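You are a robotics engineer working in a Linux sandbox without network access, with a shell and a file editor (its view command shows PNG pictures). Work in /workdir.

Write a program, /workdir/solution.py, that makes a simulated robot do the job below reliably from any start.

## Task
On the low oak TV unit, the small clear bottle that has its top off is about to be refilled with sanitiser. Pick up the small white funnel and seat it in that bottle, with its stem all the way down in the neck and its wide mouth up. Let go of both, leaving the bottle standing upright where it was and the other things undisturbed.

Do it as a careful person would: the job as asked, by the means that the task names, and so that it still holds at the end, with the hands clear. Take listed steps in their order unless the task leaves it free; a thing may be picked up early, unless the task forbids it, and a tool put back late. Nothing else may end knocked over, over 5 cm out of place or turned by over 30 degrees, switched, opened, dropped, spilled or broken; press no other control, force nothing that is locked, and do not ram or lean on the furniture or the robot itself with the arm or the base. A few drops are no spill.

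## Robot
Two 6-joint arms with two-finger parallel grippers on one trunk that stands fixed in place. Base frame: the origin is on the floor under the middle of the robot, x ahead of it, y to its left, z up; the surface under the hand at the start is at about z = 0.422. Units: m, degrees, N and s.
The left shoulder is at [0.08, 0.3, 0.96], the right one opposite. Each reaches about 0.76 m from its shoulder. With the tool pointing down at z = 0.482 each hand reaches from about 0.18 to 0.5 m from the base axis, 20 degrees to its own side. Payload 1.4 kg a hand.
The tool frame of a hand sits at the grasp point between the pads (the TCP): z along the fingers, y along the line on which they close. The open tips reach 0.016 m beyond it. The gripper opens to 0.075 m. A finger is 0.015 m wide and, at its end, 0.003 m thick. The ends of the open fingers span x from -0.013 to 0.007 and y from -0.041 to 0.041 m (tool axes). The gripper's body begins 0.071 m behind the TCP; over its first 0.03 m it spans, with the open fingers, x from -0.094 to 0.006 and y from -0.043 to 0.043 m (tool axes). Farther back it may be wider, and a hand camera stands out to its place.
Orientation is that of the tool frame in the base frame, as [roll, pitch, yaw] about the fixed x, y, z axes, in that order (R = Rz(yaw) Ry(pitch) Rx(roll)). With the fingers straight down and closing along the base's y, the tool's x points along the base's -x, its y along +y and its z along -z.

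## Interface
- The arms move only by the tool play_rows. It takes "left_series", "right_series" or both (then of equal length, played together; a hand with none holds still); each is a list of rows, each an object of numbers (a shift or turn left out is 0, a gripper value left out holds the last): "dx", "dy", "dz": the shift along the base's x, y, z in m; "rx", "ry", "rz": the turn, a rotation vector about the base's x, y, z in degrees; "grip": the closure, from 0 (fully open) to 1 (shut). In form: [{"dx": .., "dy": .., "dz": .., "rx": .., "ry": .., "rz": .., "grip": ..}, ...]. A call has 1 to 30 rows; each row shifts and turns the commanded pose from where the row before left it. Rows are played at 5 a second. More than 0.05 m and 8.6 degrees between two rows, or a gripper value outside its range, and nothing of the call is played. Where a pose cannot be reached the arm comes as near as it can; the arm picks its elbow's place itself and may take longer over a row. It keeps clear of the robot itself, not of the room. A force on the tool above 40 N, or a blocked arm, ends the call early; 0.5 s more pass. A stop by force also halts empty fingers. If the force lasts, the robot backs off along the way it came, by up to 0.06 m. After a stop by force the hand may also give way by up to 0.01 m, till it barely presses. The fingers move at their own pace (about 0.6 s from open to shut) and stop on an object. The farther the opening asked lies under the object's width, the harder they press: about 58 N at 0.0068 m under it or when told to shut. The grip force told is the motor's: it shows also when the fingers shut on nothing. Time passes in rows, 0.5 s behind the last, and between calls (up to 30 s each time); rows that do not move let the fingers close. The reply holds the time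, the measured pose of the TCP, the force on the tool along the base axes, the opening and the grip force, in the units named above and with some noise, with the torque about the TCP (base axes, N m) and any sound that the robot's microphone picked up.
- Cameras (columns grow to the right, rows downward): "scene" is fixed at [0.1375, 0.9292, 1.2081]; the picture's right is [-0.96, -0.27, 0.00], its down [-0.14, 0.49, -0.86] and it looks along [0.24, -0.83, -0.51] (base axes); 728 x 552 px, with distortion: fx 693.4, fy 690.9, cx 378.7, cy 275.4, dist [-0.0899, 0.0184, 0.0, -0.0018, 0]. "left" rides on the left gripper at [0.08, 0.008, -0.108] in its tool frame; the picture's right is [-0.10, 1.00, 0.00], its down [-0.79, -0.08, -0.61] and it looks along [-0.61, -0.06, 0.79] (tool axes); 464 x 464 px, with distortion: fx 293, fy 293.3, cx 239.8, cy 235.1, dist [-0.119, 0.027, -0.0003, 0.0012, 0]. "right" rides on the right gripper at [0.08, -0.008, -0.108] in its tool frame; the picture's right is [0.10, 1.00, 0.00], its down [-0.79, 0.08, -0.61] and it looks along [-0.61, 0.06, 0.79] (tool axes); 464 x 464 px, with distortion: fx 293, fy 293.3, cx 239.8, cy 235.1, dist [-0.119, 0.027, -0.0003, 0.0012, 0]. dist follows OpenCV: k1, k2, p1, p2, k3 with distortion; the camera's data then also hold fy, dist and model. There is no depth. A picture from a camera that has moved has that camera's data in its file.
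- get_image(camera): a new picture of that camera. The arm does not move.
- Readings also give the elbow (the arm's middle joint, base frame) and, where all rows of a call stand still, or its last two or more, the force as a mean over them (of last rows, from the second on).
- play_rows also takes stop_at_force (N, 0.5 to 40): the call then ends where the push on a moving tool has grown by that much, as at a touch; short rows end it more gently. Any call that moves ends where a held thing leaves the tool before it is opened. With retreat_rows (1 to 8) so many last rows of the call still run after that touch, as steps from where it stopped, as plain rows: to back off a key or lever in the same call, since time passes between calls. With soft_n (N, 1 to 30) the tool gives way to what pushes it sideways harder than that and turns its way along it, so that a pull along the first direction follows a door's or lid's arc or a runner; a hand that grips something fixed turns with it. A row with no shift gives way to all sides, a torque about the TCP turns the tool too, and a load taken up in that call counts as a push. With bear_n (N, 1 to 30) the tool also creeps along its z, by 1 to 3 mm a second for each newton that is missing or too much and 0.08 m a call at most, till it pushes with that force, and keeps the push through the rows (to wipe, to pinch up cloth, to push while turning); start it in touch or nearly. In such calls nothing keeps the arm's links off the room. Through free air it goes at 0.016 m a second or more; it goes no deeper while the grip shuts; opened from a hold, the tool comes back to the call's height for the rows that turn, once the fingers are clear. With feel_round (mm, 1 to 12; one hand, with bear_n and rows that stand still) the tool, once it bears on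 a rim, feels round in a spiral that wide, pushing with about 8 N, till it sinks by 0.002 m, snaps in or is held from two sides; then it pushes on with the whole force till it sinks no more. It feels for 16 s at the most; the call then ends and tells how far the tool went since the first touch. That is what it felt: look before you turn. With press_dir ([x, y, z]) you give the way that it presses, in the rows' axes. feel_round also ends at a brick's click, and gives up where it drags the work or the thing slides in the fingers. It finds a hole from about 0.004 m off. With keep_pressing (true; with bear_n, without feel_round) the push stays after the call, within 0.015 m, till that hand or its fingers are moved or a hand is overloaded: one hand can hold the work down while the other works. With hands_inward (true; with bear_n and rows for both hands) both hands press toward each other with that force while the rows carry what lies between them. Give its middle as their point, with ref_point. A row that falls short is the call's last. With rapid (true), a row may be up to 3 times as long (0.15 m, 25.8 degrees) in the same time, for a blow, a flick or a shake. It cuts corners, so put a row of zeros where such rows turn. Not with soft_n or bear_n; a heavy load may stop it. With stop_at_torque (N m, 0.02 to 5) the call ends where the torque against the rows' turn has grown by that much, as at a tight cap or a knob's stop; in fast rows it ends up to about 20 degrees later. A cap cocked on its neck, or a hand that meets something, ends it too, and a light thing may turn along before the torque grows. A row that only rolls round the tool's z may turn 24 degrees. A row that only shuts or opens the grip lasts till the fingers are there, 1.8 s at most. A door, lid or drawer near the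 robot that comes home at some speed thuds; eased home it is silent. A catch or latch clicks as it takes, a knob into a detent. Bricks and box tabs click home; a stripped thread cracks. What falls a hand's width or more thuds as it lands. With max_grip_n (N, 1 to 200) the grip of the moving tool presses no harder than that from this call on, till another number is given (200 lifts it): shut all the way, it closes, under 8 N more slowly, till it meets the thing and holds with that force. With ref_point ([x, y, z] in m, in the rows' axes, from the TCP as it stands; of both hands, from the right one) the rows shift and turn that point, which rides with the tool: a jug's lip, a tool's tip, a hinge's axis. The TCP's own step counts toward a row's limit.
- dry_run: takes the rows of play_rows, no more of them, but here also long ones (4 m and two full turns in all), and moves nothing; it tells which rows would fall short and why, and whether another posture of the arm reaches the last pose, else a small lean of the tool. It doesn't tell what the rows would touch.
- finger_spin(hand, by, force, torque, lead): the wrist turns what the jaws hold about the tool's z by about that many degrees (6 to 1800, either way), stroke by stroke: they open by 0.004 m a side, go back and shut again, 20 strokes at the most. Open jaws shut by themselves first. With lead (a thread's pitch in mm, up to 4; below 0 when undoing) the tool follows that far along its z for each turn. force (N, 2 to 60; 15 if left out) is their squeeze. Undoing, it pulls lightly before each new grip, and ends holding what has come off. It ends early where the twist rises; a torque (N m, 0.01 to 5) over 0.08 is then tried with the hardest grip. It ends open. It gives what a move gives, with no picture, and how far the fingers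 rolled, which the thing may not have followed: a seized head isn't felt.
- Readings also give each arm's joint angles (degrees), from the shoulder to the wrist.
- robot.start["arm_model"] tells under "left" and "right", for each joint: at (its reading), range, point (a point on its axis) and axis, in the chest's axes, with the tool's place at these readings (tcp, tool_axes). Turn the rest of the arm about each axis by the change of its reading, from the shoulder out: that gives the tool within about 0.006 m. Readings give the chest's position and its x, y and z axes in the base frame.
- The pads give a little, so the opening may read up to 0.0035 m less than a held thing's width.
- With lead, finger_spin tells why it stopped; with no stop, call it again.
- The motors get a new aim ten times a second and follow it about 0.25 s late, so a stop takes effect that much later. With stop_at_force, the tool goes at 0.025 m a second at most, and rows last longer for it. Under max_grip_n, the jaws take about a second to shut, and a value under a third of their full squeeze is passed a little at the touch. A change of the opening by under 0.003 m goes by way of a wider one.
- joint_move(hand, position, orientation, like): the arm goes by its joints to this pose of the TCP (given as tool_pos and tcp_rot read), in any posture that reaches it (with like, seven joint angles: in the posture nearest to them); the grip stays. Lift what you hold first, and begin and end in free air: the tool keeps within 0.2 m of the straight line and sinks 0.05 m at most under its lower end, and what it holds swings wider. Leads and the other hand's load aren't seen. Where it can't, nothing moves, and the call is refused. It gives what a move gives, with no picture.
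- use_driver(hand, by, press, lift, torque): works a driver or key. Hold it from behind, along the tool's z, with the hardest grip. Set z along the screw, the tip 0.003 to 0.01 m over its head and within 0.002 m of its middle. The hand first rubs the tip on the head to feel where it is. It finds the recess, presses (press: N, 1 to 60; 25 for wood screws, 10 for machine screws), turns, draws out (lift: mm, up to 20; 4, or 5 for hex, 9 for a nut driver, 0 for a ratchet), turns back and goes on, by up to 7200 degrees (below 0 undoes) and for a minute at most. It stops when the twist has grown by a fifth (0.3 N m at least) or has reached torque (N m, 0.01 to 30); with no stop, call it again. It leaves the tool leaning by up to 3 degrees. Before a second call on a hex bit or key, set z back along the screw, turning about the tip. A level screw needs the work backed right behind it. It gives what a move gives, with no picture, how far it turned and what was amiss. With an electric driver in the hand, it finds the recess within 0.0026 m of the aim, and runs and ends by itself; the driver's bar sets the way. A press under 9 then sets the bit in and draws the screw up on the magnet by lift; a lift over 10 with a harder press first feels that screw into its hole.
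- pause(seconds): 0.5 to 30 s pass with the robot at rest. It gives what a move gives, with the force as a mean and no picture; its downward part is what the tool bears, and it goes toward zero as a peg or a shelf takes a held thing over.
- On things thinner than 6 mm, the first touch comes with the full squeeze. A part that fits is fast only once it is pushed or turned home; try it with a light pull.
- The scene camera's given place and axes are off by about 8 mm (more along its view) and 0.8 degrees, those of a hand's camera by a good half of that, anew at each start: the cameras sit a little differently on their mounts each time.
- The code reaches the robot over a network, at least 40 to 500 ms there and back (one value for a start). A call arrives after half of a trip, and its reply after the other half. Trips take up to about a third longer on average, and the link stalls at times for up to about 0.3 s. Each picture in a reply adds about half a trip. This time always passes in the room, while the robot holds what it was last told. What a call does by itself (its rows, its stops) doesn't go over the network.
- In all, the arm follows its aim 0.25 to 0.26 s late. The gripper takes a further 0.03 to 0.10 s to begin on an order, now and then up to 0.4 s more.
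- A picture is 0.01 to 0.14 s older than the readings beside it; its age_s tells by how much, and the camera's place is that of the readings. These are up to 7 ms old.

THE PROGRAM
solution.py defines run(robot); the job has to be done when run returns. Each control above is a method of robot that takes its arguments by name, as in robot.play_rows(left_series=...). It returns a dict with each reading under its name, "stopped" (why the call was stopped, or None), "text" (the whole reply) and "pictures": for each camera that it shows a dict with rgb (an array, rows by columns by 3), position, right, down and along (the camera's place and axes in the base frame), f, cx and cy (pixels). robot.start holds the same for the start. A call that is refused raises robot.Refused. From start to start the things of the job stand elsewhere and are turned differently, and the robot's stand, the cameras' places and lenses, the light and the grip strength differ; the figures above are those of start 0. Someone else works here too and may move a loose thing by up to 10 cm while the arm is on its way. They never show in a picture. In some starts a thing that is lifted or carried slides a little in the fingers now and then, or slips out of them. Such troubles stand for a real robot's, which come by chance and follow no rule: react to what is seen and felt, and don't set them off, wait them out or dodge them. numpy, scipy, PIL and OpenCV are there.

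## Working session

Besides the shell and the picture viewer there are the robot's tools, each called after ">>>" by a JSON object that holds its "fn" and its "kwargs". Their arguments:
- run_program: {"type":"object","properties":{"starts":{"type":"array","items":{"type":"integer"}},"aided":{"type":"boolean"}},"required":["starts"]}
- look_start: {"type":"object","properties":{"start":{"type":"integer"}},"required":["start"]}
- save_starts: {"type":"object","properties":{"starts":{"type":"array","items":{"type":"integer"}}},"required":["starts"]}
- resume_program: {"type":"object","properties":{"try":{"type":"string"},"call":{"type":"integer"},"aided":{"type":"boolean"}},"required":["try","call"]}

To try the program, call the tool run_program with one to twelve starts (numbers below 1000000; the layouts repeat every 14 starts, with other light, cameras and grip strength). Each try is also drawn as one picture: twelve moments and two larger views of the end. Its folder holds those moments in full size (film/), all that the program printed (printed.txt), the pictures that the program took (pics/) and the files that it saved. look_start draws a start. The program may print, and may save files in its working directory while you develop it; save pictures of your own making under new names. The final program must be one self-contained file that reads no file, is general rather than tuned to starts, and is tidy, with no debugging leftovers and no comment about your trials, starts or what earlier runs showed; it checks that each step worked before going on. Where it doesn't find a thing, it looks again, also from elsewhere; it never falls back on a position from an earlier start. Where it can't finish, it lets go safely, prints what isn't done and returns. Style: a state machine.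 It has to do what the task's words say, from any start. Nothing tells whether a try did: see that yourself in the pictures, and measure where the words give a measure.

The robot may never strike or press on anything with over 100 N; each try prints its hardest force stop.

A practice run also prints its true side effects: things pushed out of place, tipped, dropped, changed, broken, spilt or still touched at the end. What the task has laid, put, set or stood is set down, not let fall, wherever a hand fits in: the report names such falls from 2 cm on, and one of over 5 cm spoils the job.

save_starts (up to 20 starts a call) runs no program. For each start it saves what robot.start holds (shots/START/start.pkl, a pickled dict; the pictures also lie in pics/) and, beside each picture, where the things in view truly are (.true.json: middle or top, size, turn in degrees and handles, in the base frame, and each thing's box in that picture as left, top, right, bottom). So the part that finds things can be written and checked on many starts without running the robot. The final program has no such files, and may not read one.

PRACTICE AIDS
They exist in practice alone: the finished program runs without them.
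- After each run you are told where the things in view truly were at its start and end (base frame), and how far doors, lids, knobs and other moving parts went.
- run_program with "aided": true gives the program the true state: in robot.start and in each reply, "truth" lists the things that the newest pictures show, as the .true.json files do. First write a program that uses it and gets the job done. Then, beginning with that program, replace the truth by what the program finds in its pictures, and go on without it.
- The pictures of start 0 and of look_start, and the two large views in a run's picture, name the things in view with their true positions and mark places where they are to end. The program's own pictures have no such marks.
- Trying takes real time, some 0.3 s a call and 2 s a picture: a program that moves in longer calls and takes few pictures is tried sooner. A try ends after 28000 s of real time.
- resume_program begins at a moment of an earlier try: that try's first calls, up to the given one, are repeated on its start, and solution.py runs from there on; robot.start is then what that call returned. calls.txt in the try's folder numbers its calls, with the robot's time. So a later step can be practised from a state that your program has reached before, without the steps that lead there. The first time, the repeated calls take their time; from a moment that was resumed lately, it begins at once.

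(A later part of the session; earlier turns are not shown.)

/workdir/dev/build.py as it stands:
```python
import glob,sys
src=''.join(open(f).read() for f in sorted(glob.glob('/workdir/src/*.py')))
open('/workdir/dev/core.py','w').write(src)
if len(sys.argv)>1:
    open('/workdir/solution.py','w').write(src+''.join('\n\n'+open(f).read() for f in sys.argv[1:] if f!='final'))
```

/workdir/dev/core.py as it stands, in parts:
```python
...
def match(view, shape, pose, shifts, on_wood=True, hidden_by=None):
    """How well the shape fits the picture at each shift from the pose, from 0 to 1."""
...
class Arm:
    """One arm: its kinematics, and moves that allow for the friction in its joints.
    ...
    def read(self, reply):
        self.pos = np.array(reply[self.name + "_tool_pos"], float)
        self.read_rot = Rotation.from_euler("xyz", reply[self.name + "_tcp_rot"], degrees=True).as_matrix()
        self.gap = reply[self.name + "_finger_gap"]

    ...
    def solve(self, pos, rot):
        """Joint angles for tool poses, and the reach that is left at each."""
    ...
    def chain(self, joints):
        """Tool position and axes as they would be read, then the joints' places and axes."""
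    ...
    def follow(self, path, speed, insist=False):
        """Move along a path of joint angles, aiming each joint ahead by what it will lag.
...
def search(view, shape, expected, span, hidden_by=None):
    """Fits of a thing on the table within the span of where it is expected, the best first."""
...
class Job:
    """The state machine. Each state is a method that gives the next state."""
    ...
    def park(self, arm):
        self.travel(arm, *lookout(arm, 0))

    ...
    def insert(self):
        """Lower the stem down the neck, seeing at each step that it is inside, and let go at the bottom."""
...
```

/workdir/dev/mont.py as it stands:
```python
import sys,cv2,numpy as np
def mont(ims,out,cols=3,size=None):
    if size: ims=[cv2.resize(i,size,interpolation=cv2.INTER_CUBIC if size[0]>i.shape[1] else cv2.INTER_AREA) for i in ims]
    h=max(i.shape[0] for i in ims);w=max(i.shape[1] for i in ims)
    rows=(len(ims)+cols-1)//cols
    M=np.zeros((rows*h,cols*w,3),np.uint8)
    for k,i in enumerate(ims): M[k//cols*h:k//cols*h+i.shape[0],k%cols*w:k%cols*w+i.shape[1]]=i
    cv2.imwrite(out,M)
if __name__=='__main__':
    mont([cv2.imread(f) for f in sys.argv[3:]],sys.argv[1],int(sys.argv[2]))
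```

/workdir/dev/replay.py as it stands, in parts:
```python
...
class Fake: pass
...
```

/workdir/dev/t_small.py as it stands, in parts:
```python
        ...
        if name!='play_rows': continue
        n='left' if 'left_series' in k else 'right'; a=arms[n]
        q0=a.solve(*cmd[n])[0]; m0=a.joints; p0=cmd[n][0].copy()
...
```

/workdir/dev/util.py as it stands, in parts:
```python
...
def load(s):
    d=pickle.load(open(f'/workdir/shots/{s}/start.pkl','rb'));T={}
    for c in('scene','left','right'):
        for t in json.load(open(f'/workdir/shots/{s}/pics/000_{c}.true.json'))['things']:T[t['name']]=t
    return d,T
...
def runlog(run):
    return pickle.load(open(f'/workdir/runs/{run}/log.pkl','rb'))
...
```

```bash
cd /workdir/dev && sed -i "s/room.posts+=\[Post(at_height(c(n),.546),.018) for n in(.*$/room.posts+=[Post(at_height(p+o,.546),.018) for o in([.156,.162,0],[.218,.22,0])]/" t_opts.py && python3 t_opts.py 0.189
```

```text
layout 13 wall 0.6415483399593904 bottle to wall 0.1211177490060914
 7.7 B8+ [ 25. 100.  31.  16.  -5. -70.] spare 19 gap 22 max elbow 37
 7.7 B18+ [ 25.  99.  35.  10.  -3. -60.] spare 24 gap 19 max elbow 37
 8.3 B-2+ [ 26. 101.  28.  19. -10. -78.] spare 16 gap 25 max elbow 36
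 9.5 B-12+ [ 27. 103.  28.  19. -15. -85.] spare 15 gap 26 max elbow 37
 9.7 B38- [ 27. 104.  23.  26. -42.  99.] spare 11 gap 28 max elbow 36
 9.8 B28- [ 26. 101.  27.  26. -34. 103.] spare 15 gap 20 max elbow 33
 10.0 A48' [ 23. 101.  31.   2. -17.  16.] spare 18 gap 8 max elbow 31
 10.3 B48- [ 28. 103.  33.   8. -45.  84.] spare 21 gap 21 max elbow 38
 10.7 A42' [ 21. 102.  24.  12.  -6.   6.] spare 12 gap 9 max elbow 24
layout 11 wall 0.590636651713959 bottle to wall 0.0567710319181155
 6.7 A46 [ 22. 101.  30.  10. -27.  29.] spare 18 gap 15 max elbow 36
 7.9 A48' [ 24. 102.  27.  15. -34.  37.] spare 14 gap 20 max elbow 36
 8.1 A50 [ 24. 104.  25.  12. -35.  36.] spare 12 gap 16 max elbow 30
 8.4 B18+ [ 26. 102.  27.  19. -17. -39.] spare 14 gap 21 max elbow 33
 8.7 A42 [ 21. 101.  27.  14. -21.  26.] spare 15 gap 9 max elbow 27
 8.8 A42' [ 21.  99.  31.  13. -22.  26.] spare 19 gap 11 max elbow 34
 9.3 A54 [ 26. 106.  22.  12. -41.  39.] spare 9 gap 17 max elbow 29
 9.6 B8+ [ 27. 105.  19.  28. -18. -47.] spare 7 gap 24 max elbow 33
 9.8 A54' [ 26. 104.  26.  11. -41.  39.] spare 13 gap 16 max elbow 32
layout 2 wall 0.590636651713959 bottle to wall 0.0914192641962564
 4.2 A42 [ 18. 102.  26.  12.  15. -17.] spare 13 gap 28 max elbow 30
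 4.6 A46 [ 17. 101.  31.   5.  19. -20.] spare 19 gap 23 max elbow 35
 4.8 A42' [ 18. 100.  30.  10.  15. -17.] spare 18 gap 28 max elbow 33
 5.5 A50 [ 16. 102.  33.   0.  24. -22.] spare 21 gap 20 max elbow 38
 5.9 A38 [ 19. 105.  18.  21.  10. -14.] spare 6 gap 29 max elbow 21
 6.0 A48' [ 27. 102.  29.   9. -28.  28.] spare 16 gap 26 max elbow 41
 6.5 A54 [ 28. 103.  31.  -1. -31.  26.] spare 19 gap 19 max elbow 39
 6.6 B18+ [ 29. 100.  31.  15. -12. -46.] spare 18 gap 26 max elbow 39
 7.2 A54' [ 29. 103.  31.   2. -35.  30.] spare 18 gap 23 max elbow 42
```

```bash
cd /workdir && cat dev/exp2.py | head -40; cat > dev/exp3.py <<'E'
def _go(a, d, n, still=2):
    aims = a.aim + np.radians(d) * np.linspace(0, 1, n + 1)[:, None]
    pos, rot = a.chain(aims)[:2]
    turns = Rotation.from_matrix(rot[1:] @ np.swapaxes(rot[:-1], -1, -2)).as_rotvec(degrees=True)
    rows = [dict(zip(("dx", "dy", "dz", "rx", "ry", "rz"), row)) for row in np.hstack([np.diff(pos, axis=0), turns]).tolist()]
    a.aim = aims[-1]
    r = a.robot.play_rows(right_series=rows + [{"dx": 0.0}] * still); a.read(r)
    return np.array(r["right_joint angles"])[[0, 1, 3, 4, 5, 6]]
def run(robot):
    out = open("exp.txt", "w"); job = Job(robot); job.park(job.arms[0]); a = job.arms[1]
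    for el in (26,):
        q = np.radians([20, 85, el, 25, 0, -30])
        a.follow(np.linspace(a.joints, q, 20), 0.1)
        print("pos", a.pos, np.degrees(a.joints), file=out)
        for name, j, d, n, reps in (("still", 0, 0, 20, 4), ("roll", 5, 3, 3, 8), ("bearing", 0, .5, 2, 8), ("side", 4, 1, 1, 8), ("wrist fast", 3, 1.4, 1, 10), ("wrist slow", 3, 1.4, 14, 10),
                                    ("shoulder fast", 1, 2.4, 4, 10), ("shoulder slow", 1, 2.4, 24, 10), ("still", 0, 0, 20, 4), ("tiny", 3, .02, 1, 10)):
            Q = np.array([_go(a, np.eye(6)[j] * d * (-1) ** k, n) for k in range(reps)])
            print(name, file=out)
            for i, nm in ((1, "sh"), (2, "el"), (3, "wr")): print("  ", nm, Q[:, i].round(1), file=out)
            out.flush()
        for name, j, d in (("wrist creep", 3, .15), ("shoulder creep", 1, .25), ("elbow creep", 2, .25)):
            Q = np.array([_go(a, np.eye(6)[j] * d * s, 1, 0) for s in [1] * 12 + [-1] * 12])
            print(name, file=out)
            for i, nm in ((1, "sh"), (2, "el"), (3, "wr")): print("  ", nm, " ".join("%.1f" % x for x in Q[:, i]), file=out)
    out.close()
def trace(*a, **k): pass
E
python3 dev/build.py dev/exp3.py
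```

```text
def trace(*a, **k): pass
def run(robot):
    import pickle
    arm = Arm(robot, "left"); left = Arm(robot, "right")
    left.follow(np.linspace(left.joints, left.solve(*lookout(left, 0))[0], 10), 0.12)
    rot = Rotation.from_euler("yz", [180 - 42, -12], degrees=True).as_matrix()
    rng = np.random.default_rng(1); log = []
    local = np.array([0.028, 0.0, 0.038])
    tip = lambda: arm.pos + arm.rot @ local
    def send(aim):
        pos, r = arm.chain(np.array([arm.aim, aim]))[:2]
        row = np.r_[pos[1] - pos[0], Rotation.from_matrix(r[1] @ r[0].T).as_rotvec(degrees=True)]
        arm.aim = aim
        arm.play([dict(zip(("dx", "dy", "dz", "rx", "ry", "rz"), row.tolist()))] + [{"dx": 0.0}] * 2)
    def glide(mode, neck, depth, track):
        for _ in range(12):
            left_ = tip()[2] - (neck[2] - depth)
            if left_ < 0.001: break
            shift = 0.7 * (neck - tip()) * LEVEL - UP * min(left_, 0.0025)
            q = arm.joints
            if mode == "cart":
                dq = arm.solve(arm.pos + shift, arm.rot)[0] - q
            else:
                places, axes = arm.chain(q)[2:]
                J = np.cross(axes, tip() - places).T
                dq = np.zeros(6); dq[:3] = np.linalg.solve(J[:, :3], shift)
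                if mode == "two+":
                    dq[0] += np.clip(6 * dq[0] + (arm.aim - q)[0], -arm.LAG[0], arm.LAG[0]) - (arm.aim - q)[0]
                    if dq[2] > 0:
                        dq[2] = 0
                        dq[:2] = np.linalg.lstsq(J[:, :2], shift, rcond=None)[0]
            send(arm.aim + dq); track.append(tip() - neck)
    for reach in (0.60, 0.672, 0.695):
        base = np.array([0.1, -0.3, 0.0]) + np.array([np.cos(0.0), 0.0, 0.0]) * 0
        top = np.array([reach, 0.28, 0.70])
        q, spare = arm.solve(top - UP * 0.04, rot); print(np.degrees(q).round(), spare)
        arm.follow(np.linspace(arm.joints, arm.solve(top, rot)[0], 10), 0.12)
        for trial in range(7):
            e1, e2 = rng.normal(0, 0.0015, 3) * LEVEL, rng.normal(0, 0.0007, 3) * LEVEL
            for mode in ("old", "cart", "two", "two+"):
```

>>> {"fn": "run_program", "kwargs": {"starts": [27], "aided": true}}

```text
start 27: the program ran to its end; ended at 278 s after 156 calls; force stops 0; side effects: none; picture: runs/016_start27/film.png
truly, at the start (base frame, m): small funnel middle [0.504, 0.022, 0.445], turned 142.0 degrees; small white-topped spray bottle middle [0.639, -0.097, 0.467], turned -24.0 degrees; large black pump head middle [0.444, -0.193, 0.654], slid to -0.0 (shut 0.0, open 0.014); large black pump top middle [0.441, -0.199, 0.531], turned 165.0 degrees; large black-topped pump bottle middle [0.441, -0.199, 0.52], turned 165.0 degrees; small pink pump middle [0.6, -0.04, 0.533], slid to -0.0 (shut 0.0, open 0.006); pink pump top middle [0.596, -0.037, 0.474], turned -41.0 degrees; small pink-topped lotion bottle middle [0.596, -0.037, 0.467], turned -41.0 degrees; pink spray button middle [0.658, 0.022, 0.533], slid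 to -0.0 (shut 0.0, open 0.005); clear spray cover middle [0.658, 0.022, 0.529], turned -35.0 degrees; pink spray top middle [0.658, 0.022, 0.475], turned -35.0 degrees
truly, at the end (base frame, m): small funnel middle [0.504, 0.022, 0.445], turned 142.0 degrees; small white-topped spray bottle middle [0.639, -0.097, 0.467], turned -24.0 degrees; small pink pump middle [0.6, -0.04, 0.533], slid to -0.0 (shut 0.0, open 0.006); pink spray button middle [0.658, 0.022, 0.533], slid to -0.0 (shut 0.0, open 0.005); clear spray cover middle [0.658, 0.022, 0.529], turned -35.0 degrees; pink pump top middle [0.596, -0.037, 0.474], turned -41.0 degrees; pink spray top middle [0.658, 0.022, 0.475], turned -35.0 degrees; small pink-topped lotion bottle middle [0.596, -0.037, 0.467], turned -41.0 degrees; small pink-topped spray bottle middle [0.658, 0.022, 0.467], turned -35.0 degrees; large black pump head middle [0.444, -0.193, 0.654], slid to -0.0 (shut 0.0, open 0.014); large black pump top middle [0.441, -0.199, 0.531], turned 165.0 degrees; white spray top middle [0.801, 0.015, 0.436], turned -135.0 degrees; clear spray cover middle [0.763, 0.054, 0.432], turned -135.0 degrees; white spray button middle [0.761, 0.057, 0.432], slid to -0.0 (shut 0.0, open 0.005); large black-topped pump bottle middle [0.441, -0.199, 0.52], turned 165.0 degrees; clear tape roll middle [0.92, 0.083, 0.435], turned -135.0 degrees
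truly, parts that move: large black pump head slides from 0 (shut) to 14 (open) mm: -0 at the start, -0 to -0 on the way, -0 at the end; small pink pump slides from 0 (shut) to 6 (open) mm: -0 at the start, -0 to -0 on the way, -0 at the end; pink spray button slides from 0 (shut) to 5 (open) mm: -0 at the start, -0 to -0 on the way, -0 at the end; white spray button slides from 0 (shut) to 5 (open) mm: -0 at the start, -0 to -0 on the way, -0 at the end
```

```bash
cd /workdir && cat runs/016_start27/exp.txt; python3 dev/build.py dev/hook.py
```

```text
pos [ 0.6838 -0.0959  0.6928] [ 20.00804383  84.06099985  28.1559381   23.7073119    0.13471381
 -30.23809457]
still
   sh [84.1 84.1 84.1 84.2]
   el [41.9 41.8 41.8 41.7]
   wr [9.9 9.9 9.9 9.9]
roll
   sh [84.8 85.  85.2 85.3 85.2 85.4 85.4 85.3]
   el [40.1 40.2 39.6 40.  39.4 39.8 39.7 39.5]
   wr [10.5 10.2 10.6 10.4 11.2 10.7 10.6 10.9]
bearing
   sh [85.4 85.3 85.6 85.5 85.6 85.6 85.6 85.6]
   el [39.3 39.5 39.8 39.7 39.5 40.4 39.7 39.8]
   wr [11.  10.9 10.3 10.7 10.7 10.3 10.5 10.5]
side
   sh [85.5 85.6 85.5 85.5 85.5 85.5 85.7 85.6]
   el [39.9 39.7 39.9 39.8 39.6 39.6 39.7 39.1]
   wr [10.8 10.4 10.7 10.7 10.8 10.8 10.5 10.9]
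wrist fast
   sh [85.7 85.6 85.9 85.7 85.8 85.8 85.8 85.8 85.8 85.9]
   el [38.7 38.9 39.5 39.6 39.6 40.3 40.2 39.4 39.7 39.9]
   wr [12.6 11.7 12.  11.  12.  10.6 11.8 11.1 12.3 10.8]
wrist slow
   sh [85.8 85.9 85.6 85.8 85.8 85.8 85.9 85.8 85.7 85.8]
   el [40.1 40.7 40.  39.8 39.8 39.9 40.1 39.4 39.3 40.1]
   wr [11.7  9.9 11.9 10.8 11.9 10.6 11.6 10.9 12.4 10.4]
shoulder fast
   sh [87.5 86.9 87.1 87.  87.2 86.8 87.2 86.8 87.2 86.7]
   el [39.7 39.7 40.  39.2 40.4 39.4 40.2 39.6 39.9 39.3]
   wr [10.4 10.6 10.5 11.2 10.5 11.3 10.3 10.7 10.3 11.2]
shoulder slow
   sh [87.2 86.6 87.2 86.9 87.  86.7 86.8 86.6 86.9 86.7]
   el [40.5 39.5 40.3 39.  40.6 39.5 41.2 39.2 41.1 39. ]
   wr [10.3 11.  10.4 10.9  9.8 10.7  9.9 10.9 10.1 10.7]
still
   sh [86.7 86.6 86.6 86.6]
   el [39.1 39.1 39.2 39.2]
   wr [10.7 10.7 10.7 10.7]
tiny
   sh [86.6 86.6 86.6 86.6 86.5 86.5 86.5 86.5 86.6 86.5]
   el [39.2 39.2 39.2 39.2 39.2 39.2 39.2 39.2 39.3 39.3]
   wr [10.7 10.7 10.7 10.7 10.7 10.7 10.7 10.7 10.8 10.7]
wrist creep
   sh 86.6 86.5 86.5 86.5 86.5 86.5 86.4 86.4 86.3 86.3 86.2 86.2 86.2 86.0 85.9 86.2 86.1 86.0 86.0 86.1 86.1 86.0 86.1 85.9
   el 39.7 39.9 39.8 39.9 39.9 40.0 39.7 40.2 40.2 40.2 40.9 40.1 40.2 39.7 39.3 40.0 40.2 39.4 39.4 39.7 39.8 39.8 39.5 39.3
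   wr 10.6 10.9 10.9 11.1 11.1 11.2 11.7 11.4 11.5 11.5 11.5 11.9 11.9 12.3 12.4 11.2 11.3 11.7 11.8 11.1 11.0 11.0 10.8 11.2
shoulder creep
   sh 86.1 86.2 86.1 86.1 86.3 86.3 86.5 86.9 87.1 87.2 87.5 87.7 87.6 87.9 87.8 87.7 87.8 87.7 87.7 87.6 87.6 87.5 86.9 86.7
   el 39.3 40.4 40.3 40.3 40.5 40.2 40.0 40.0 39.9 39.8 39.9 40.1 40.0 39.7 40.0 39.4 39.5 39.6 39.9 39.6 39.6 39.6 39.5 39.3
   wr 10.7 10.0 10.5 10.5 10.0 10.6 10.4 10.6 10.5 10.4 10.3 10.2 10.6 10.2 10.4 11.0 10.6 10.6 10.5 10.9 10.8 10.8 10.7 11.1
elbow creep
   sh 86.8 86.5 86.5 86.4 86.5 86.4 86.3 86.4 86.2 86.1 86.3 86.2 86.0 85.9 86.0 85.9 85.8 85.9 85.8 85.6 85.6 85.6 85.6 85.5
   el 39.5 40.3 40.4 40.4 41.3 41.3 41.3 41.5 43.0 42.4 42.6 43.4 42.2 41.8 42.3 41.4 41.0 40.6 40.7 39.6 40.1 39.9 39.8 39.1
   wr 10.9 10.5 10.8 10.9 10.3 10.8 10.9 10.6 10.3 10.7 10.5 9.9 10.5 11.1 10.3 10.8 11.1 10.7 10.8 11.4 10.8 11.0 10.8 11.2
```

```bash
cd /workdir; grep -E "room F|plan|^== (grip|recover)|grip miss|shut" runs/015_start39/trace.txt | sed -E "s/B \[.*TF/TF/" | cut -c1-170 | head -50
```

```text
  room F [425.5 31.5 469.5][0.0 0.0] TF[426, 28, 445] t0 TB[626, -129] t0
  plan ('right', 'A', '[-3.2 0.0 2.6]', '[-71.9 0.0 -69.5]', 46, '[623.1 -126.2 538.5][0.0 0.0]')
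  plan ('right', 'A', '[-3.2 0.0 2.6]', '[-71.9 0.0 -69.5]', 46, '[623.0 -129.8 538.5][0.0 0.0]')
  room F [351.9 -17.4 444.2]<yaw 120 tilt 67> TF[362, -39, 435] t67 TB[626, -129] t0
  plan ('right', 'B', '[3.7 -20.4 16.7]', '[-39.8 -53.0 -74.9]', 28, '[623.9 -127.8 538.5][0.0 0.0]')
  plan ('right', 'B', '[3.7 -20.4 16.7]', '[-39.8 -53.0 -74.9]', 28, '[625.2 -135.5 538.5][0.0 0.0]')
== grip call 48 t=165 right [334.9 -28.3 489.7] gap 21.7 held None
  grip miss [5.5 -5.5 19.7]
  grip miss [0.5 1.8 17.1]
  grip miss [0.5 0.5 18.5]
  shut gap 0.0
== recover call 71 t=204 right [339.3 -27.5 486.6] gap 0.0 held [5.3 -21.8 34.3]<yaw -124 tilt 136>
  room F [354.8 -18.5 444.2]<yaw 117 tilt 67> TF[362, -39, 435] t67 TB[626, -129] t0
  plan ('right', 'B', '[3.7 -20.4 16.7]', '[-39.8 -53.0 -74.9]', 28, '[630.0 -124.8 538.5][0.0 0.0]')
  plan ('right', 'B', '[3.7 -20.4 16.7]', '[-39.8 -53.0 -74.9]', 28, '[625.1 -133.3 538.5][0.0 0.0]')
== grip call 100 t=299 right [334.6 -32.6 489.0] gap 22.6 held None
  grip miss [7.5 -9.8 16.5]
  grip miss [1.6 1.2 14.4]
  grip miss [-1.3 4.6 17.0]
  shut gap 0.0
== recover call 123 t=338 right [339.1 -31.1 486.2] gap 0.0 held [3.8 -20.6 33.6]<yaw -130 tilt 136>
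  room F [361.7 -16.3 444.2]<yaw 120 tilt 67> TF[362, -41, 435] t67 TB[626, -129] t0
  plan ('right', 'B', '[3.7 20.4 16.7]', '[-39.8 53.0 -74.9]', 28, '[638.8 -122.9 538.5][0.0 0.0]')
  plan ('right', 'B', '[3.7 20.4 16.7]', '[-39.8 53.0 -74.9]', 28, '[640.9 -118.2 538.5][0.0 0.0]')
== grip call 152 t=432 right [354.3 -22.0 493.2] gap 22.6 held None
  grip miss [7.3 6.5 18.5]
  grip miss [-0.9 -1.2 18.2]
  grip miss [-0.3 -1.3 20.5]
  shut gap 0.0005
== recover call 173 t=467 right [349.2 -23.7 488.6] gap 0.5 held [3.8 18.7 36.4]<yaw 125 tilt 136>
  room F [357.3 -19.7 444.2]<yaw 120 tilt 67> TF[362, -41, 435] t67 TB[626, -129] t0
  plan ('right', 'B', '[3.7 -20.4 16.7]', '[-39.8 -53.0 -74.9]', 28, '[633.3 -126.3 538.5][0.0 0.0]')
  plan ('right', 'B', '[3.7 -20.4 16.7]', '[-39.8 -53.0 -74.9]', 28, '[623.8 -136.4 538.5][0.0 0.0]')
== grip call 202 t=560 right [335.5 -36.6 490.2] gap 22.3 held None
  grip miss [8.5 -9.4 16.4]
  grip miss [0.3 0.9 15.8]
  grip miss [0.4 0.2 16.8]
  shut gap 0.0
== recover call 224 t=598 right [340.7 -31.4 488.1] gap 0.0 held [6.4 -22.5 35.1]<yaw -124 tilt 136>
  room F [360.6 -20.7 444.2]<yaw 120 tilt 67> TF[362, -41, 435] t67 TB[626, -129] t0
  plan ('right', 'A', '[-1.4 0.0 8.4]', '[-80.9 0.0 -58.8]', 54, '[636.8 -125.3 538.5][0.0 0.0]')
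  plan ('right', 'A', '[-1.4 0.0 8.4]', '[-74.3 0.0 -66.9]', 48, '[629.2 -131.3 538.5][0.0 0.0]')
== grip call 253 t=690 right [342.7 -24.6 477.2] gap 61.0 held None
  grip miss [-5.0 -3.2 20.7]
  grip miss [4.0 3.2 16.0]
  grip miss [0.7 -0.2 19.5]
  shut gap 0.0
== recover call 270 t=723 right [344.9 -18.9 474.9] gap 0.0 held [0.3 -0.4 26.7]<yaw -179 tilt 130>
  room F [354.9 -21.6 444.2]<yaw 120 tilt 67> TF[364, -42, 435] t67 TB[626, -129] t0
  plan ('right', 'A', '[-1.4 0.0 8.4]', '[-80.9 0.0 -58.8]', 54, '[626.7 -121.3 538.5][0.0 0.0]')
```

View /workdir/runs/015_start39/film.png

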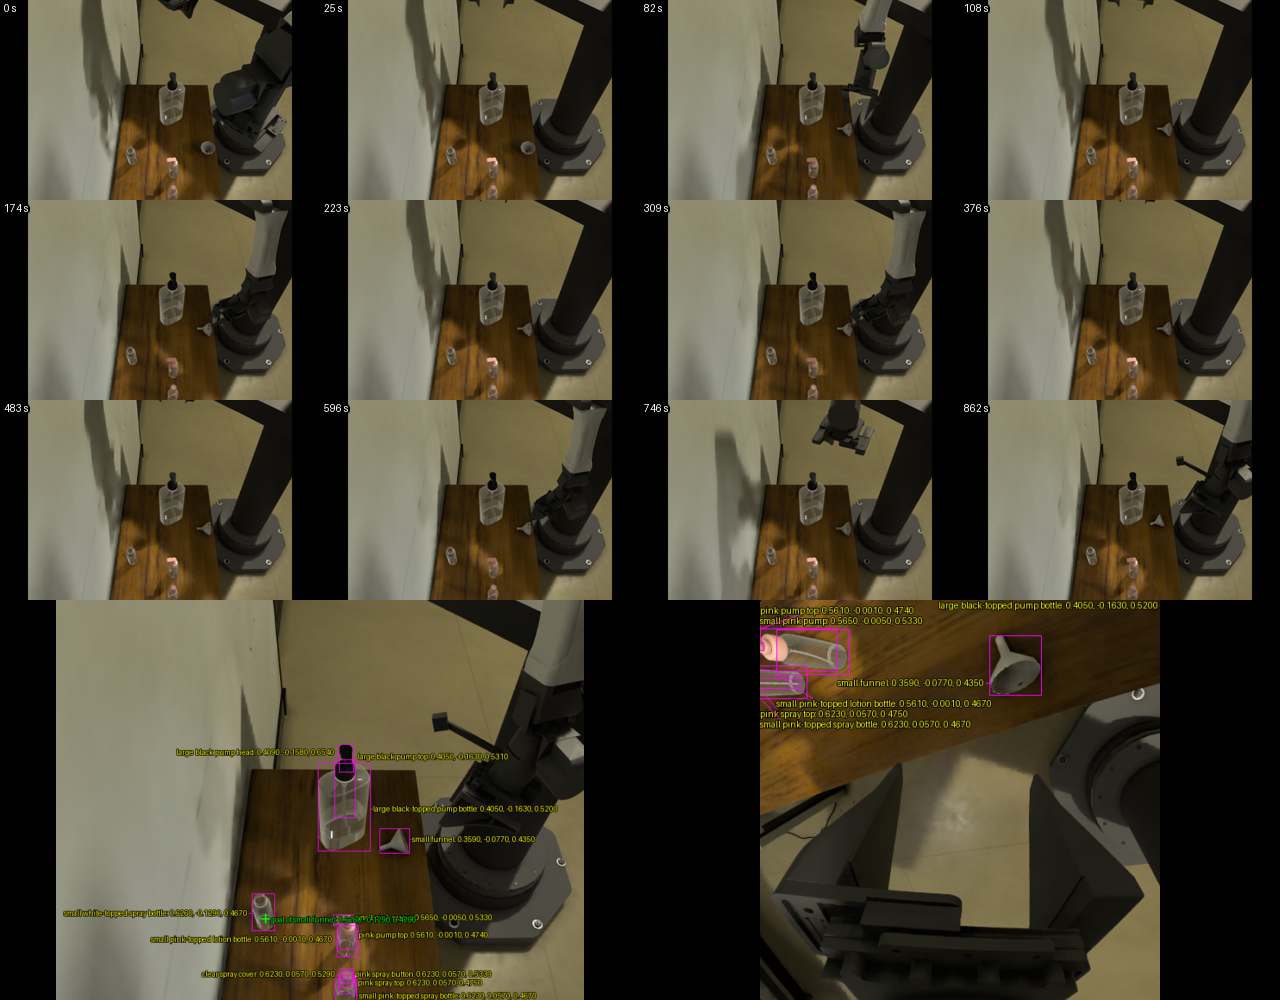

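```bash
cd /workdir && awk '/^== reach call 3[0-9]/,/^== recover call 71/' runs/015_start39/trace.txt | grep -E "follow|track|grip" | cut -c1-160 | head -18; cat > /tmp/a.py <<'E'
import sys; sys.path.insert(0,'/workdir/dev')
from util import *
L=runlog('015_start39')
for n,(name,k,r) in enumerate(L['log'],1):
    if name=='play_rows' and n in(43,45,47,49,252,254): print(n,r['right_joint angles'],r['right_force'],r['right_tcp_rot'],r['right_elbow'],[l for l in r['text'].split('\n') if not l.startswith(('left','right_','chest','clock'))])
print(L['start']['arm_model']['right']['range'])
E
python3 /tmp/a.py
```

```text
  follow move [3.9 -5.3 0.4] miss [-0.2 -1.0 0.9] jm [-0.1 -0.3 0.4 -0.0 0.1 -0.2] lag [-0.0 1.1 -0.8 0.5 0.1 0.5]
  follow move [0.3 1.2 6.0] miss [-2.8 -4.8 -1.4] jm [-0.0 -0.1 0.9 -0.1 0.2 0.0] lag [0.1 -0.7 -0.5 0.6 0.0 0.3]
  #42 track F 0.97 [354.0 -24.8 451.8]<yaw 112 tilt 67> d[0.8 0.4 1.0]  TF[362, -39, 435] t67 TB[626, -129] t0
  follow move [7.6 -2.9 -31.2] miss [-0.7 -0.2 -0.3] jm [0.0 -0.3 0.8 -0.8 0.1 -0.2] lag [-0.1 1.1 -1.2 0.4 0.1 -0.1]
  #44 track F 0.96 [355.0 -23.8 451.2]<yaw 112 tilt 67> d[0.8 1.5 -0.7]  TF[362, -39, 435] t67 TB[626, -129] t0
  follow move [-3.2 0.6 -32.1] miss [0.4 -2.0 3.1] jm [-0.2 -1.1 1.9 -0.9 -0.1 -0.3] lag [0.3 1.9 -2.3 1.3 0.3 0.6]
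  #46 track F 0.92 [354.9 -20.7 450.7]<yaw 112 tilt 67> d[-0.2 3.2 -0.5]  TF[362, -39, 435] t67 TB[626, -129] t0
  follow move [9.6 -5.0 -20.5] miss [-7.4 2.5 18.1] jm [1.1 -4.8 6.3 -0.7 0.4 1.0] lag [-1.2 5.6 -6.7 1.2 -0.6 -1.3]
  #48 track F 0.93 [356.5 -22.0 450.0]<yaw 112 tilt 67> d[1.6 -1.3 -0.7]  TF[362, -39, 435] t67 TB[626, -129] t0
== grip call 48 t=165 right [334.9 -28.3 489.7] gap 21.7 held None
  grip miss [5.5 -5.5 19.7]
  follow move [9.8 -4.2 -18.3] miss [-9.0 -0.1 17.6] jm [1.0 -5.1 7.3 -1.2 0.5 0.9] lag [-1.1 5.9 -7.7 1.6 -0.7 -1.2]
  follow move [5.7 7.4 -0.8] miss [2.4 6.5 -2.1] jm [-0.0 0.3 -0.7 -1.2 0.5 0.1] lag [-1.1 5.7 -7.0 0.8 -0.7 -1.3]
  follow move [-2.3 -6.3 2.0] miss [0.2 0.4 -1.3] jm [-0.1 -0.1 0.5 -0.9 0.1 -0.3] lag [-1.1 5.7 -7.5 1.7 -0.7 -1.1]
  follow move [-0.1 -0.9 0.5] miss [0.2 0.7 -0.6] jm [-0.0 0.1 -0.2 -0.0 0.1 0.0] lag [-1.0 5.6 -7.3 1.4 -0.7 -1.1]
  follow move [-0.1 -0.8 0.4] miss [0.1 0.8 -0.4] jm [0.0 0.0 0.0 -0.2 0.1 0.0] lag [-1.0 5.6 -7.3 1.6 -0.7 -1.1]
  follow move [-0.1 -0.8 0.4] miss [0.2 0.8 -0.4] jm [-0.0 0.0 -0.0 -0.2 0.1 -0.0] lag [-1.0 5.6 -7.3 1.6 -0.7 -1.1]
  #55 track F 0.92 [356.4 -21.4 450.8]<yaw 112 tilt 67> d[-0.1 0.5 0.7]  TF[362, -39, 435] t67 TB[626, -129] t0
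43 [60.6, 94.5, 0.0, 67.0, 33.0, 114.0, -102.6] [-1.6, -2.6, 3.7] [159.6, -19.2, -10.2] [0.1994, -0.0553, 0.9359] ["right joints allow a turn about the tool's z of: [50.0, -10.0]"]
45 [61.0, 101.4, 0.0, 59.3, 34.1, 113.9, -102.0] [-2.0, -6.4, 7.7] [159.4, -19.3, -10.4] [0.1936, -0.0565, 0.9062] ["right hand out of reach, approached as far as the arm can: row 6 (row 6: the arm would meet the robot's body; short by 0.003 m and 0.0 degrees)", "right joints allow a turn about the tool's z of: [0.0, -10.0]"]
47 [60.6, 101.9, 0.0, 58.7, 34.3, 114.0, -102.4] [-1.3, -2.6, 4.1] [159.2, -19.1, -10.3] [0.1982, -0.0588, 0.9049] ["right hand out of reach, approached as far as the arm can: row 3 (row 3: the arm would meet the robot's body; short by 0.004 m and 0.0 degrees)", "right joints allow a turn about the tool's z of: [0.0, -10.0]"]
49 [60.2, 102.1, 0.0, 58.8, 34.4, 114.0, -102.9] [-1.5, -1.5, 3.1] [158.6, -18.8, -10.0] [0.2003, -0.0596, 0.9053] ["right joints allow a turn about the tool's z of: [0.0, -10.0]"]
252 [59.0, 102.2, 0.0, 60.5, 17.2, 114.8, -51.6] [-1.7, -2.5, 3.2] [-163.9, -19.1, -72.2] [0.2008, -0.0606, 0.9031] ["right joints allow a turn about the tool's z of: [180.0, -60.0]"]
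254 [59.0, 103.2, 0.0, 58.2, 18.7, 114.8, -51.4] [-1.2, -2.3, 4.2] [-164.0, -19.1, -72.3] [0.2045, -0.0587, 0.901] ["right joints allow a turn about the tool's z of: [180.0, 0.0]"]
[[-148.0, 173.0], [-88.0, 118.0], [0.0, 0.0], [2.0, 175.0], [-88.0, 88.0], [2.0, 178.0], [-118.0, 118.0]]
```

```bash
cd /workdir && cat > /tmp/a.py <<'E'
import sys,re; sys.path.insert(0,'/workdir/dev')
from util import *
for run in sorted(glob.glob('/workdir/runs/0[01]*/log.pkl')):
    run=run.split('/')[-2]; L=runlog(run); c=0
    for n,(name,k,r) in enumerate(L['log'],1):
        if name!='play_rows': continue
        a='left' if 'left_series' in k else 'right'
        t=[l for l in r['text'].split('\n') if not re.match(r'(left_|right_|chest|clock|\w+ joints allow)',l)]
        t=[l for l in t if l.strip()]
        if t:
            c+=1
            if c<3: print(run,n,r[a+'_joint angles'],re.sub(r'approached as far as the arm can: ','',' | '.join(t))[:130])
    if c>2: print('   ...',c)
E
python3 /tmp/a.py | tail -32
cat > dev/exp4.py <<'E'
def trace(*a, **k): pass
def _rows(a, q):
    pos, rot = a.chain(np.vstack([a.aim, q]))[:2]
    turns = Rotation.from_matrix(rot[1:] @ np.swapaxes(rot[:-1], -1, -2)).as_rotvec(degrees=True)
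    return [dict(zip(("dx", "dy", "dz", "rx", "ry", "rz"), row)) for row in np.hstack([np.diff(pos, axis=0), turns]).tolist()]
def run(robot):
    import pickle
    out = open("exp.txt", "w"); job = Job(robot); res = []
    for a in job.arms: job.park(a)
    a = job.arms[1]
    r = robot.dry_run(right_series=[{"dx": 0.0}]); print({k: v for k, v in r.items() if k != "pictures"}, file=out)
    for a, sign in ((job.arms[1], 1), (job.arms[0], -1)):
        for around in (30, 40, 50, 55, 60, 65, 70, 80):
            for elbow, bend in ((30, 20), (50, 40), (80, 10), (100, -20), (70, 40)):
                q0 = np.radians([sign * around, 55, elbow, bend, 0, 0])
                path = np.vstack([np.linspace(a.aim, q0, 6)[1:], np.linspace(q0, q0 + np.radians([0, 62.5, 0, 0, 0, 0]), 26)[1:]])
                try: t = robot.dry_run(**{a.name + "_series": _rows(a, path)})["text"]
                except robot.Refused as e: t = "refused " + str(e)
                res.append((a.name, around, elbow, bend, path, t))
    pickle.dump(res, open("exp.pkl", "wb"))
    a = job.arms[1]
    for k, (p, rpy) in enumerate((([.45, -.2, .7], [180, -30, 190]), ([.55, -.15, .66], [180, -40, 195]), ([.45, -.2, .7], [180, -30, 190]))):
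        R = Rotation.from_euler("yz", [180 + rpy[1], rpy[2] - 180], degrees=True)
        r = robot.joint_move(hand="right", position=p, orientation=R.as_euler("xyz", degrees=True).tolist()); a.read(r)
        if k == 0: print(r["text"], file=out)
        a.aim = a.solve(np.array(p), R.as_matrix())[0]; print("lag", np.degrees(a.aim - a.joints).round(2), file=out)
        for s in (1, -1, -1, 1):
            a.follow(a.joints + s * np.radians([2, 3, 3, 3, 3, 3]), .04); print(s, "lag", np.degrees(a.aim - a.joints).round(2), file=out)
    out.close()
E
python3 dev/build.py dev/exp4.py
```

```text
Traceback (most recent call last):
  File "/tmp/a.py", line 5, in <module>
    for n,(name,k,r) in enumerate(L['log'],1):
                                  ~^^^^^^^
TypeError: list indices must be integers or slices, not str
```

>>> {"fn": "run_program", "kwargs": {"starts": [39], "aided": true}}

```text
start 39: the program ran to its end; ended at 78 s after 98 calls; force stops 0; side effects: none; picture: runs/017_start39/film.png
truly, at the start (base frame, m): small funnel middle [0.426, 0.028, 0.445], turned -70.0 degrees; small white-topped spray bottle middle [0.626, -0.129, 0.467], turned -176.0 degrees; large black pump head middle [0.409, -0.158, 0.654], slid to -0.0 (shut 0.0, open 0.014); large black pump top middle [0.405, -0.163, 0.531], turned 165.0 degrees; small pink pump middle [0.565, -0.005, 0.533], slid to -0.0 (shut 0.0, open 0.006); pink spray button middle [0.623, 0.057, 0.533], slid to -0.0 (shut 0.0, open 0.005); clear spray cover middle [0.623, 0.057, 0.529], turned -35.0 degrees; pink pump top middle [0.561, -0.001, 0.474], turned -41.0 degrees; pink spray top middle [0.623, 0.057, 0.475], turned -35.0 degrees; small pink-topped lotion bottle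 middle [0.561, -0.001, 0.467], turned -41.0 degrees; small pink-topped spray bottle middle [0.623, 0.057, 0.467], turned -35.0 degrees; large black-topped pump bottle middle [0.405, -0.163, 0.52], turned 165.0 degrees; white spray button middle [0.725, 0.092, 0.432], slid to -0.0 (shut 0.0, open 0.005); clear spray cover middle [0.728, 0.089, 0.432], turned -135.0 degrees; white spray top middle [0.766, 0.05, 0.436], turned -135.0 degrees
truly, at the end (base frame, m): small funnel middle [0.426, 0.028, 0.445], turned -70.0 degrees; small white-topped spray bottle middle [0.626, -0.129, 0.467], turned -176.0 degrees; large black pump head middle [0.409, -0.158, 0.654], slid to -0.0 (shut 0.0, open 0.014); large black pump top middle [0.405, -0.163, 0.531], turned 165.0 degrees; large black-topped pump bottle middle [0.405, -0.163, 0.52], turned 165.0 degrees; small pink pump middle [0.565, -0.005, 0.533], slid to -0.0 (shut 0.0, open 0.006); pink pump top middle [0.561, -0.001, 0.474], turned -41.0 degrees; small pink-topped lotion bottle middle [0.561, -0.001, 0.467], turned -41.0 degrees; pink spray button middle [0.623, 0.057, 0.533], slid to -0.0 (shut 0.0, open 0.005); clear spray cover middle [0.623, 0.057, 0.529], turned -35.0 degrees; pink spray top middle [0.623, 0.057, 0.475], turned -35.0 degrees; small pink-topped spray bottle middle [0.623, 0.057, 0.467], turned -35.0 degrees
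truly, parts that move: large black pump head slides from 0 (shut) to 14 (open) mm: -0 at the start, -0 to -0 on the way, -0 at the end; small pink pump slides from 0 (shut) to 6 (open) mm: -0 at the start, -0 to -0 on the way, -0 at the end; pink spray button slides from 0 (shut) to 5 (open) mm: -0 at the start, -0 to -0 on the way, -0 at the end; white spray button slides from 0 (shut) to 5 (open) mm: -0 at the start, -0 to -0 on the way, -0 at the end
```

```bash
cd /workdir && python3 dev/build.py dev/hook.py; cut -c1-700 runs/017_start39/exp.txt | grep -v "^left_\|^chest"; python3 - <<'E'
import pickle
R=pickle.load(open('/workdir/runs/017_start39/exp.pkl','rb'))
for i in (0,21,22): print(R[i][:4],R[i][5][:900]); print()
E
```

```text
{'stopped': None, 'text': 'every row is in reach', 'every row is in reach': '', 'truth': [{'name': 'small funnel', 'centre': [0.426, 0.028, 0.445], 'size': [0.048, 0.046, 0.047], 'yaw': -70.0, 'tilt': 0, 'foot_top_z': [0.422, 0.469]}, {'name': 'small white-topped spray bottle', 'centre': [0.626, -0.129, 0.467], 'size': [0.031, 0.031, 0.091], 'yaw': -176.0, 'tilt': 0, 'foot_top_z': [0.422, 0.513]}, {'name': 'large black pump head', 'centre': [0.409, -0.158, 0.654], 'handles': [[0.405, -0.163, 0.663]], 'moves': 'slides', 'axis': [0.0, 0.0, -1.0], 'now': -0.0, 'shut_open': [0.0, 0.014]}, {'name': 'large black pump top', 'centre': [0.405, -0.163, 0.531], 'size': [0.033, 0.033, 0.197], 'yaw': 165
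clock: 37.8
right_tool_pos: [0.4476, -0.2015, 0.7023]
right_tcp_rot: [-180.0, 29.6, -169.9]
right_force: [-3.6, -1.7, 3.0]
right_ft_torque: [0.0, 0.11, 0.05]
right_finger_gap: 0.075
right_grip_force: 0.0
right_joint angles: [14.8, 42.6, 0.0, 122.5, -14.6, 92.3, 4.1]
right_elbow: [0.256, -0.2461, 1.1515]
lag [ 0.16  0.7  -0.38 -0.71 -0.16  0.21]
1 lag [0.45 0.58 0.07 0.59 0.21 0.49]
-1 lag [-0.03 -0.71 -0.19 -0.32 -0.56 -0.03]
-1 lag [-0.15 -0.88 -0.42 -0.33 -0.33 -0.47]
1 lag [0.16 0.68 0.14 0.41 0.39 0.12]
lag [ 0.24  0.82 -0.43 -0.4   0.26 -0.43]
1 lag [ 0.2   0.51  0.55 -0.07  0.41  0.42]
-1 lag [-0.24 -0.78 -0.24 -0.57 -0.23 -0.31]
-1 lag [-0.16 -0.9  -0.44 -0.19 -0.46 -0.45]
1 lag [0.33 0.81 0.06 0.57 0.11 0.5 ]
lag [-0.21 -0.62  0.56  0.5  -0.47  0.52]
1 lag [0.5  1.32 0.4  1.86 0.19 0.29]
-1 lag [-0.22 -0.62 -0.44 -0.6  -0.25 -0.57]
-1 lag [-0.14 -0.66 -0.58 -0.23 -0.42 -0.33]
1 lag [0.14 0.69 0.11 0.46 0.4  0.32]
('right', 30, 30, 20) every row is in reach

('right', 60, 50, 40) right hand would fall short: row 11, 12, 13, 14, 15, 16, 17, 18, 19, 20, 21, 22, 23, 24, 25, 26, 27, 28, 29, 30 (row 11: the arm would meet the other arm; short by 0.016 m and 2.0 degrees; no clear posture reaches the last pose from here; it does with the tool turned by [14.0, 3.0, -5.0] degrees about the base axes)

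('right', 60, 80, 10) right hand would fall short: row 22, 23, 24, 25, 26, 27, 28, 29, 30 (row 22: the arm would meet the robot's body; short by 0.007 m and 1.0 degrees; no clear posture reaches the last pose from here; it does with the tool turned by [14.0, 3.0, -5.0] degrees about the base axes)
```

```bash
cd /workdir && cat > /tmp/b.py <<'E'
import sys,re; sys.path.insert(0,'/workdir/dev')
from replay import *
R=pickle.load(open('/workdir/runs/017_start39/exp.pkl','rb'))
d,T=load(11); r=Fake(); r.start=d; arms={n:Arm(r,n) for n in('left','right')}
for name,around,el,bend,path,t in R:
    m=re.search(r'\(row (\d+): ([^;]*)',t)
    if not m: continue
    k=int(m.group(1))-1; pl=arms[name].chain(path[k])[2]
    print(name[0],around,el,bend,'sh %.0f'%np.degrees(path[k][1]),m.group(2)[-12:],'elbow',(pl[2]*1000).round(),'wrist',(pl[4]*1000).round())
print(arms['right'].links,arms['right'].base)
E
python3 /tmp/b.py; sed -i 's/for run in sorted(glob.glob(.*/for run in sorted(glob.glob("\/workdir\/runs\/01*\/log.pkl")):/; s/; c=0$/; c=0\n    if isinstance(L,list): continue/' /tmp/a.py; python3 /tmp/a.py | tail -24
```

```text
r 50 100 -20 sh 115 robot's body elbow [ 227. -101.  848.] wrist [ 121. -227.  570.]
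r 55 30 20 sh 58 he other arm elbow [ 199. -101. 1102.] wrist [ 384.  163. 1091.]
r 55 50 40 sh 110 robot's body elbow [214. -80. 870.] wrist [249. -30. 563.]
r 55 80 10 sh 108 robot's body elbow [216. -77. 881.] wrist [ 184. -123.  560.]
r 55 100 -20 sh 100 robot's body elbow [221. -71. 914.] wrist [ 171. -141.  603.]
r 55 70 40 sh 110 robot's body elbow [214. -80. 870.] wrist [ 186. -119.  561.]
r 60 30 20 sh 55 he other arm elbow [ 178.  -95. 1111.] wrist [ 340.  184. 1114.]
r 60 50 40 sh 70 he other arm elbow [ 194.  -68. 1050.] wrist [316. 143. 855.]
r 60 80 10 sh 98 robot's body elbow [201. -56. 926.] wrist [202. -55. 600.]
r 60 100 -20 sh 95 robot's body elbow [201. -55. 937.] wrist [ 172. -106.  620.]
r 60 70 40 sh 100 robot's body elbow [200. -57. 914.] wrist [203. -52. 602.]
r 65 30 20 sh 55 he other arm elbow [ 160.  -86. 1111.] wrist [ 296.  207. 1114.]
r 65 50 40 sh 70 he other arm elbow [ 173.  -57. 1050.] wrist [276. 164. 855.]
r 65 80 10 sh 98 robot's body elbow [179. -45. 926.] wrist [180. -43. 600.]
r 65 100 -20 sh 58 robot's body elbow [ 163.  -80. 1102.] wrist [224.  53. 814.]
r 65 70 40 sh 98 robot's body elbow [179. -45. 926.] wrist [188. -26. 614.]
r 70 30 20 sh 46 he other arm elbow [ 174. -123. 1142.] wrist [ 345.  143. 1084.]
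r 70 50 40 sh 93 robot's body elbow [157. -33. 948.] wrist [208. 108. 674.]
r 70 80 10 sh 63 robot's body elbow [ 147.  -61. 1082.] wrist [211. 115. 816.]
r 70 100 -20 sh 55 robot's body elbow [ 141.  -78. 1111.] wrist [195.  71. 830.]
r 70 70 40 sh 55 robot's body elbow [ 141.  -78. 1111.] wrist [218. 134. 895.]
r 80 30 20 sh 46 he other arm elbow [ 148. -108. 1142.] wrist [ 280.  178. 1084.]
r 80 50 40 sh 55 robot's body elbow [ 101.  -67. 1111.] wrist [151. 214. 986.]
r 80 80 10 sh 55 robot's body elbow [ 101.  -67. 1111.] wrist [139. 150. 872.]
r 80 100 -20 sh 55 robot's body elbow [ 101.  -67. 1111.] wrist [129.  89. 830.]
r 80 70 40 sh 55 robot's body elbow [ 101.  -67. 1111.] wrist [140. 155. 895.]
l 50 100 -20 sh 115 robot's body elbow [227. 102. 848.] wrist [121. 227. 570.]
l 55 30 20 sh 58 he other arm elbow [ 199.  101. 1102.] wrist [ 384. -163. 1091.]
l 55 50 40 sh 110 robot's body elbow [214.  81. 870.] wrist [249.  31. 563.]
l 55 80 10 sh 105 robot's body elbow [218.  75. 892.] wrist [194. 109. 569.]
l 55 100 -20 sh 100 robot's body elbow [221.  71. 914.] wrist [171. 141. 603.]
l 55 70 40 sh 110 robot's body elbow [214.  81. 870.] wrist [186. 120. 561.]
l 60 30 20 sh 55 he other arm elbow [ 178.   96. 1111.] wrist [ 340. -184. 1114.]
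l 60 50 40 sh 55 he other arm elbow [ 178.   96. 1111.] wrist [ 321. -152.  985.]
l 60 80 10 sh 98 robot's body elbow [201.  56. 926.] wrist [202.  55. 600.]
l 60 100 -20 sh 95 robot's body elbow [201.  55. 937.] wrist [172. 106. 620.]
l 60 70 40 sh 100 robot's body elbow [200.  58. 914.] wrist [203.  52. 602.]
l 65 30 20 sh 55 he other arm elbow [ 160.   86. 1111.] wrist [ 296. -207. 1114.]
l 65 50 40 sh 55 he other arm elbow [ 160.   86. 1111.] wrist [ 281. -173.  985.]
l 65 80 10 sh 98 robot's body elbow [179.  45. 926.] wrist [180.  44. 600.]
l 65 100 -20 sh 58 robot's body elbow [ 163.   80. 1102.] wrist [224. -53. 814.]
l 65 70 40 sh 58 he other arm elbow [ 163.   80. 1102.] wrist [ 254. -116.  876.]
l 70 30 20 sh 47 he other arm elbow [ 180.  123. 1139.] wrist [ 358. -138. 1082.]
l 70 50 40 sh 55 he other arm elbow [ 141.   78. 1111.] wrist [ 239. -191.  985.]
l 70 80 10 sh 63 robot's body elbow [ 147.   61. 1082.] wrist [ 211. -115.  816.]
l 70 100 -20 sh 55 robot's body elbow [ 141.   78. 1111.] wrist [195. -71. 830.]
l 70 70 40 sh 55 robot's body elbow [ 141.   78. 1111.] wrist [ 218. -134.  895.]
l 80 30 20 sh 47 he other arm elbow [ 155.  108. 1139.] wrist [ 294. -175. 1082.]
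l 80 50 40 sh 55 he other arm elbow [ 101.   67. 1111.] wrist [ 151. -214.  985.]
l 80 80 10 sh 55 robot's body elbow [ 101.   67. 1111.] wrist [ 139. -150.  872.]
l 80 100 -20 sh 55 robot's body elbow [ 101.   67. 1111.] wrist [129. -89. 830.]
l 80 70 40 sh 55 robot's body elbow [ 101.   67. 1111.] wrist [ 140. -155.  895.]
[0.  0.3 0.3 0.1] [ 0.1 -0.3  1. ]
010_start16 137 [23.1, 64.7, 0.0, 72.8, 4.3, 97.8, -2.0] heard: thud | stopped in row 9 (right hand): the held thing left the tool; the commanded pose is now the measured one
010_start8 52 [10.1, 70.4, 0.0, 82.2, 0.9, 45.5, -52.4] the right forearm leant on something, up to 4 N
010_start8 53 [10.1, 76.0, 0.0, 78.8, -1.3, 45.6, -52.3] the right forearm leant on something, up to 9 N
   ... 3
011_start39 142 [46.6, 88.4, 0.0, 66.8, 22.1, 90.5, -82.6] stopped in row 8 (right hand): the held thing left the tool; the commanded pose is now the measured one
015_start27 151 [24.6, 105.0, 0.0, 24.6, 28.0, 92.0, -57.8] stops so far: 1, the hardest at 40 N | stopped in row 3 (right hand): the force on the tool passed its limit at 40 N (the readings
015_start27 152 [24.6, 105.4, 0.0, 25.2, 27.7, 92.0, -57.8] stops so far: 1, the hardest at 40 N
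   ... 412
015_start39 45 [61.0, 101.4, 0.0, 59.3, 34.1, 113.9, -102.0] right hand out of reach, row 6 (row 6: the arm would meet the robot's body; short by 0.003 m and 0.0 degrees)
015_start39 47 [60.6, 101.9, 0.0, 58.7, 34.3, 114.0, -102.4] right hand out of reach, row 3 (row 3: the arm would meet the robot's body; short by 0.004 m and 0.0 degrees)
```

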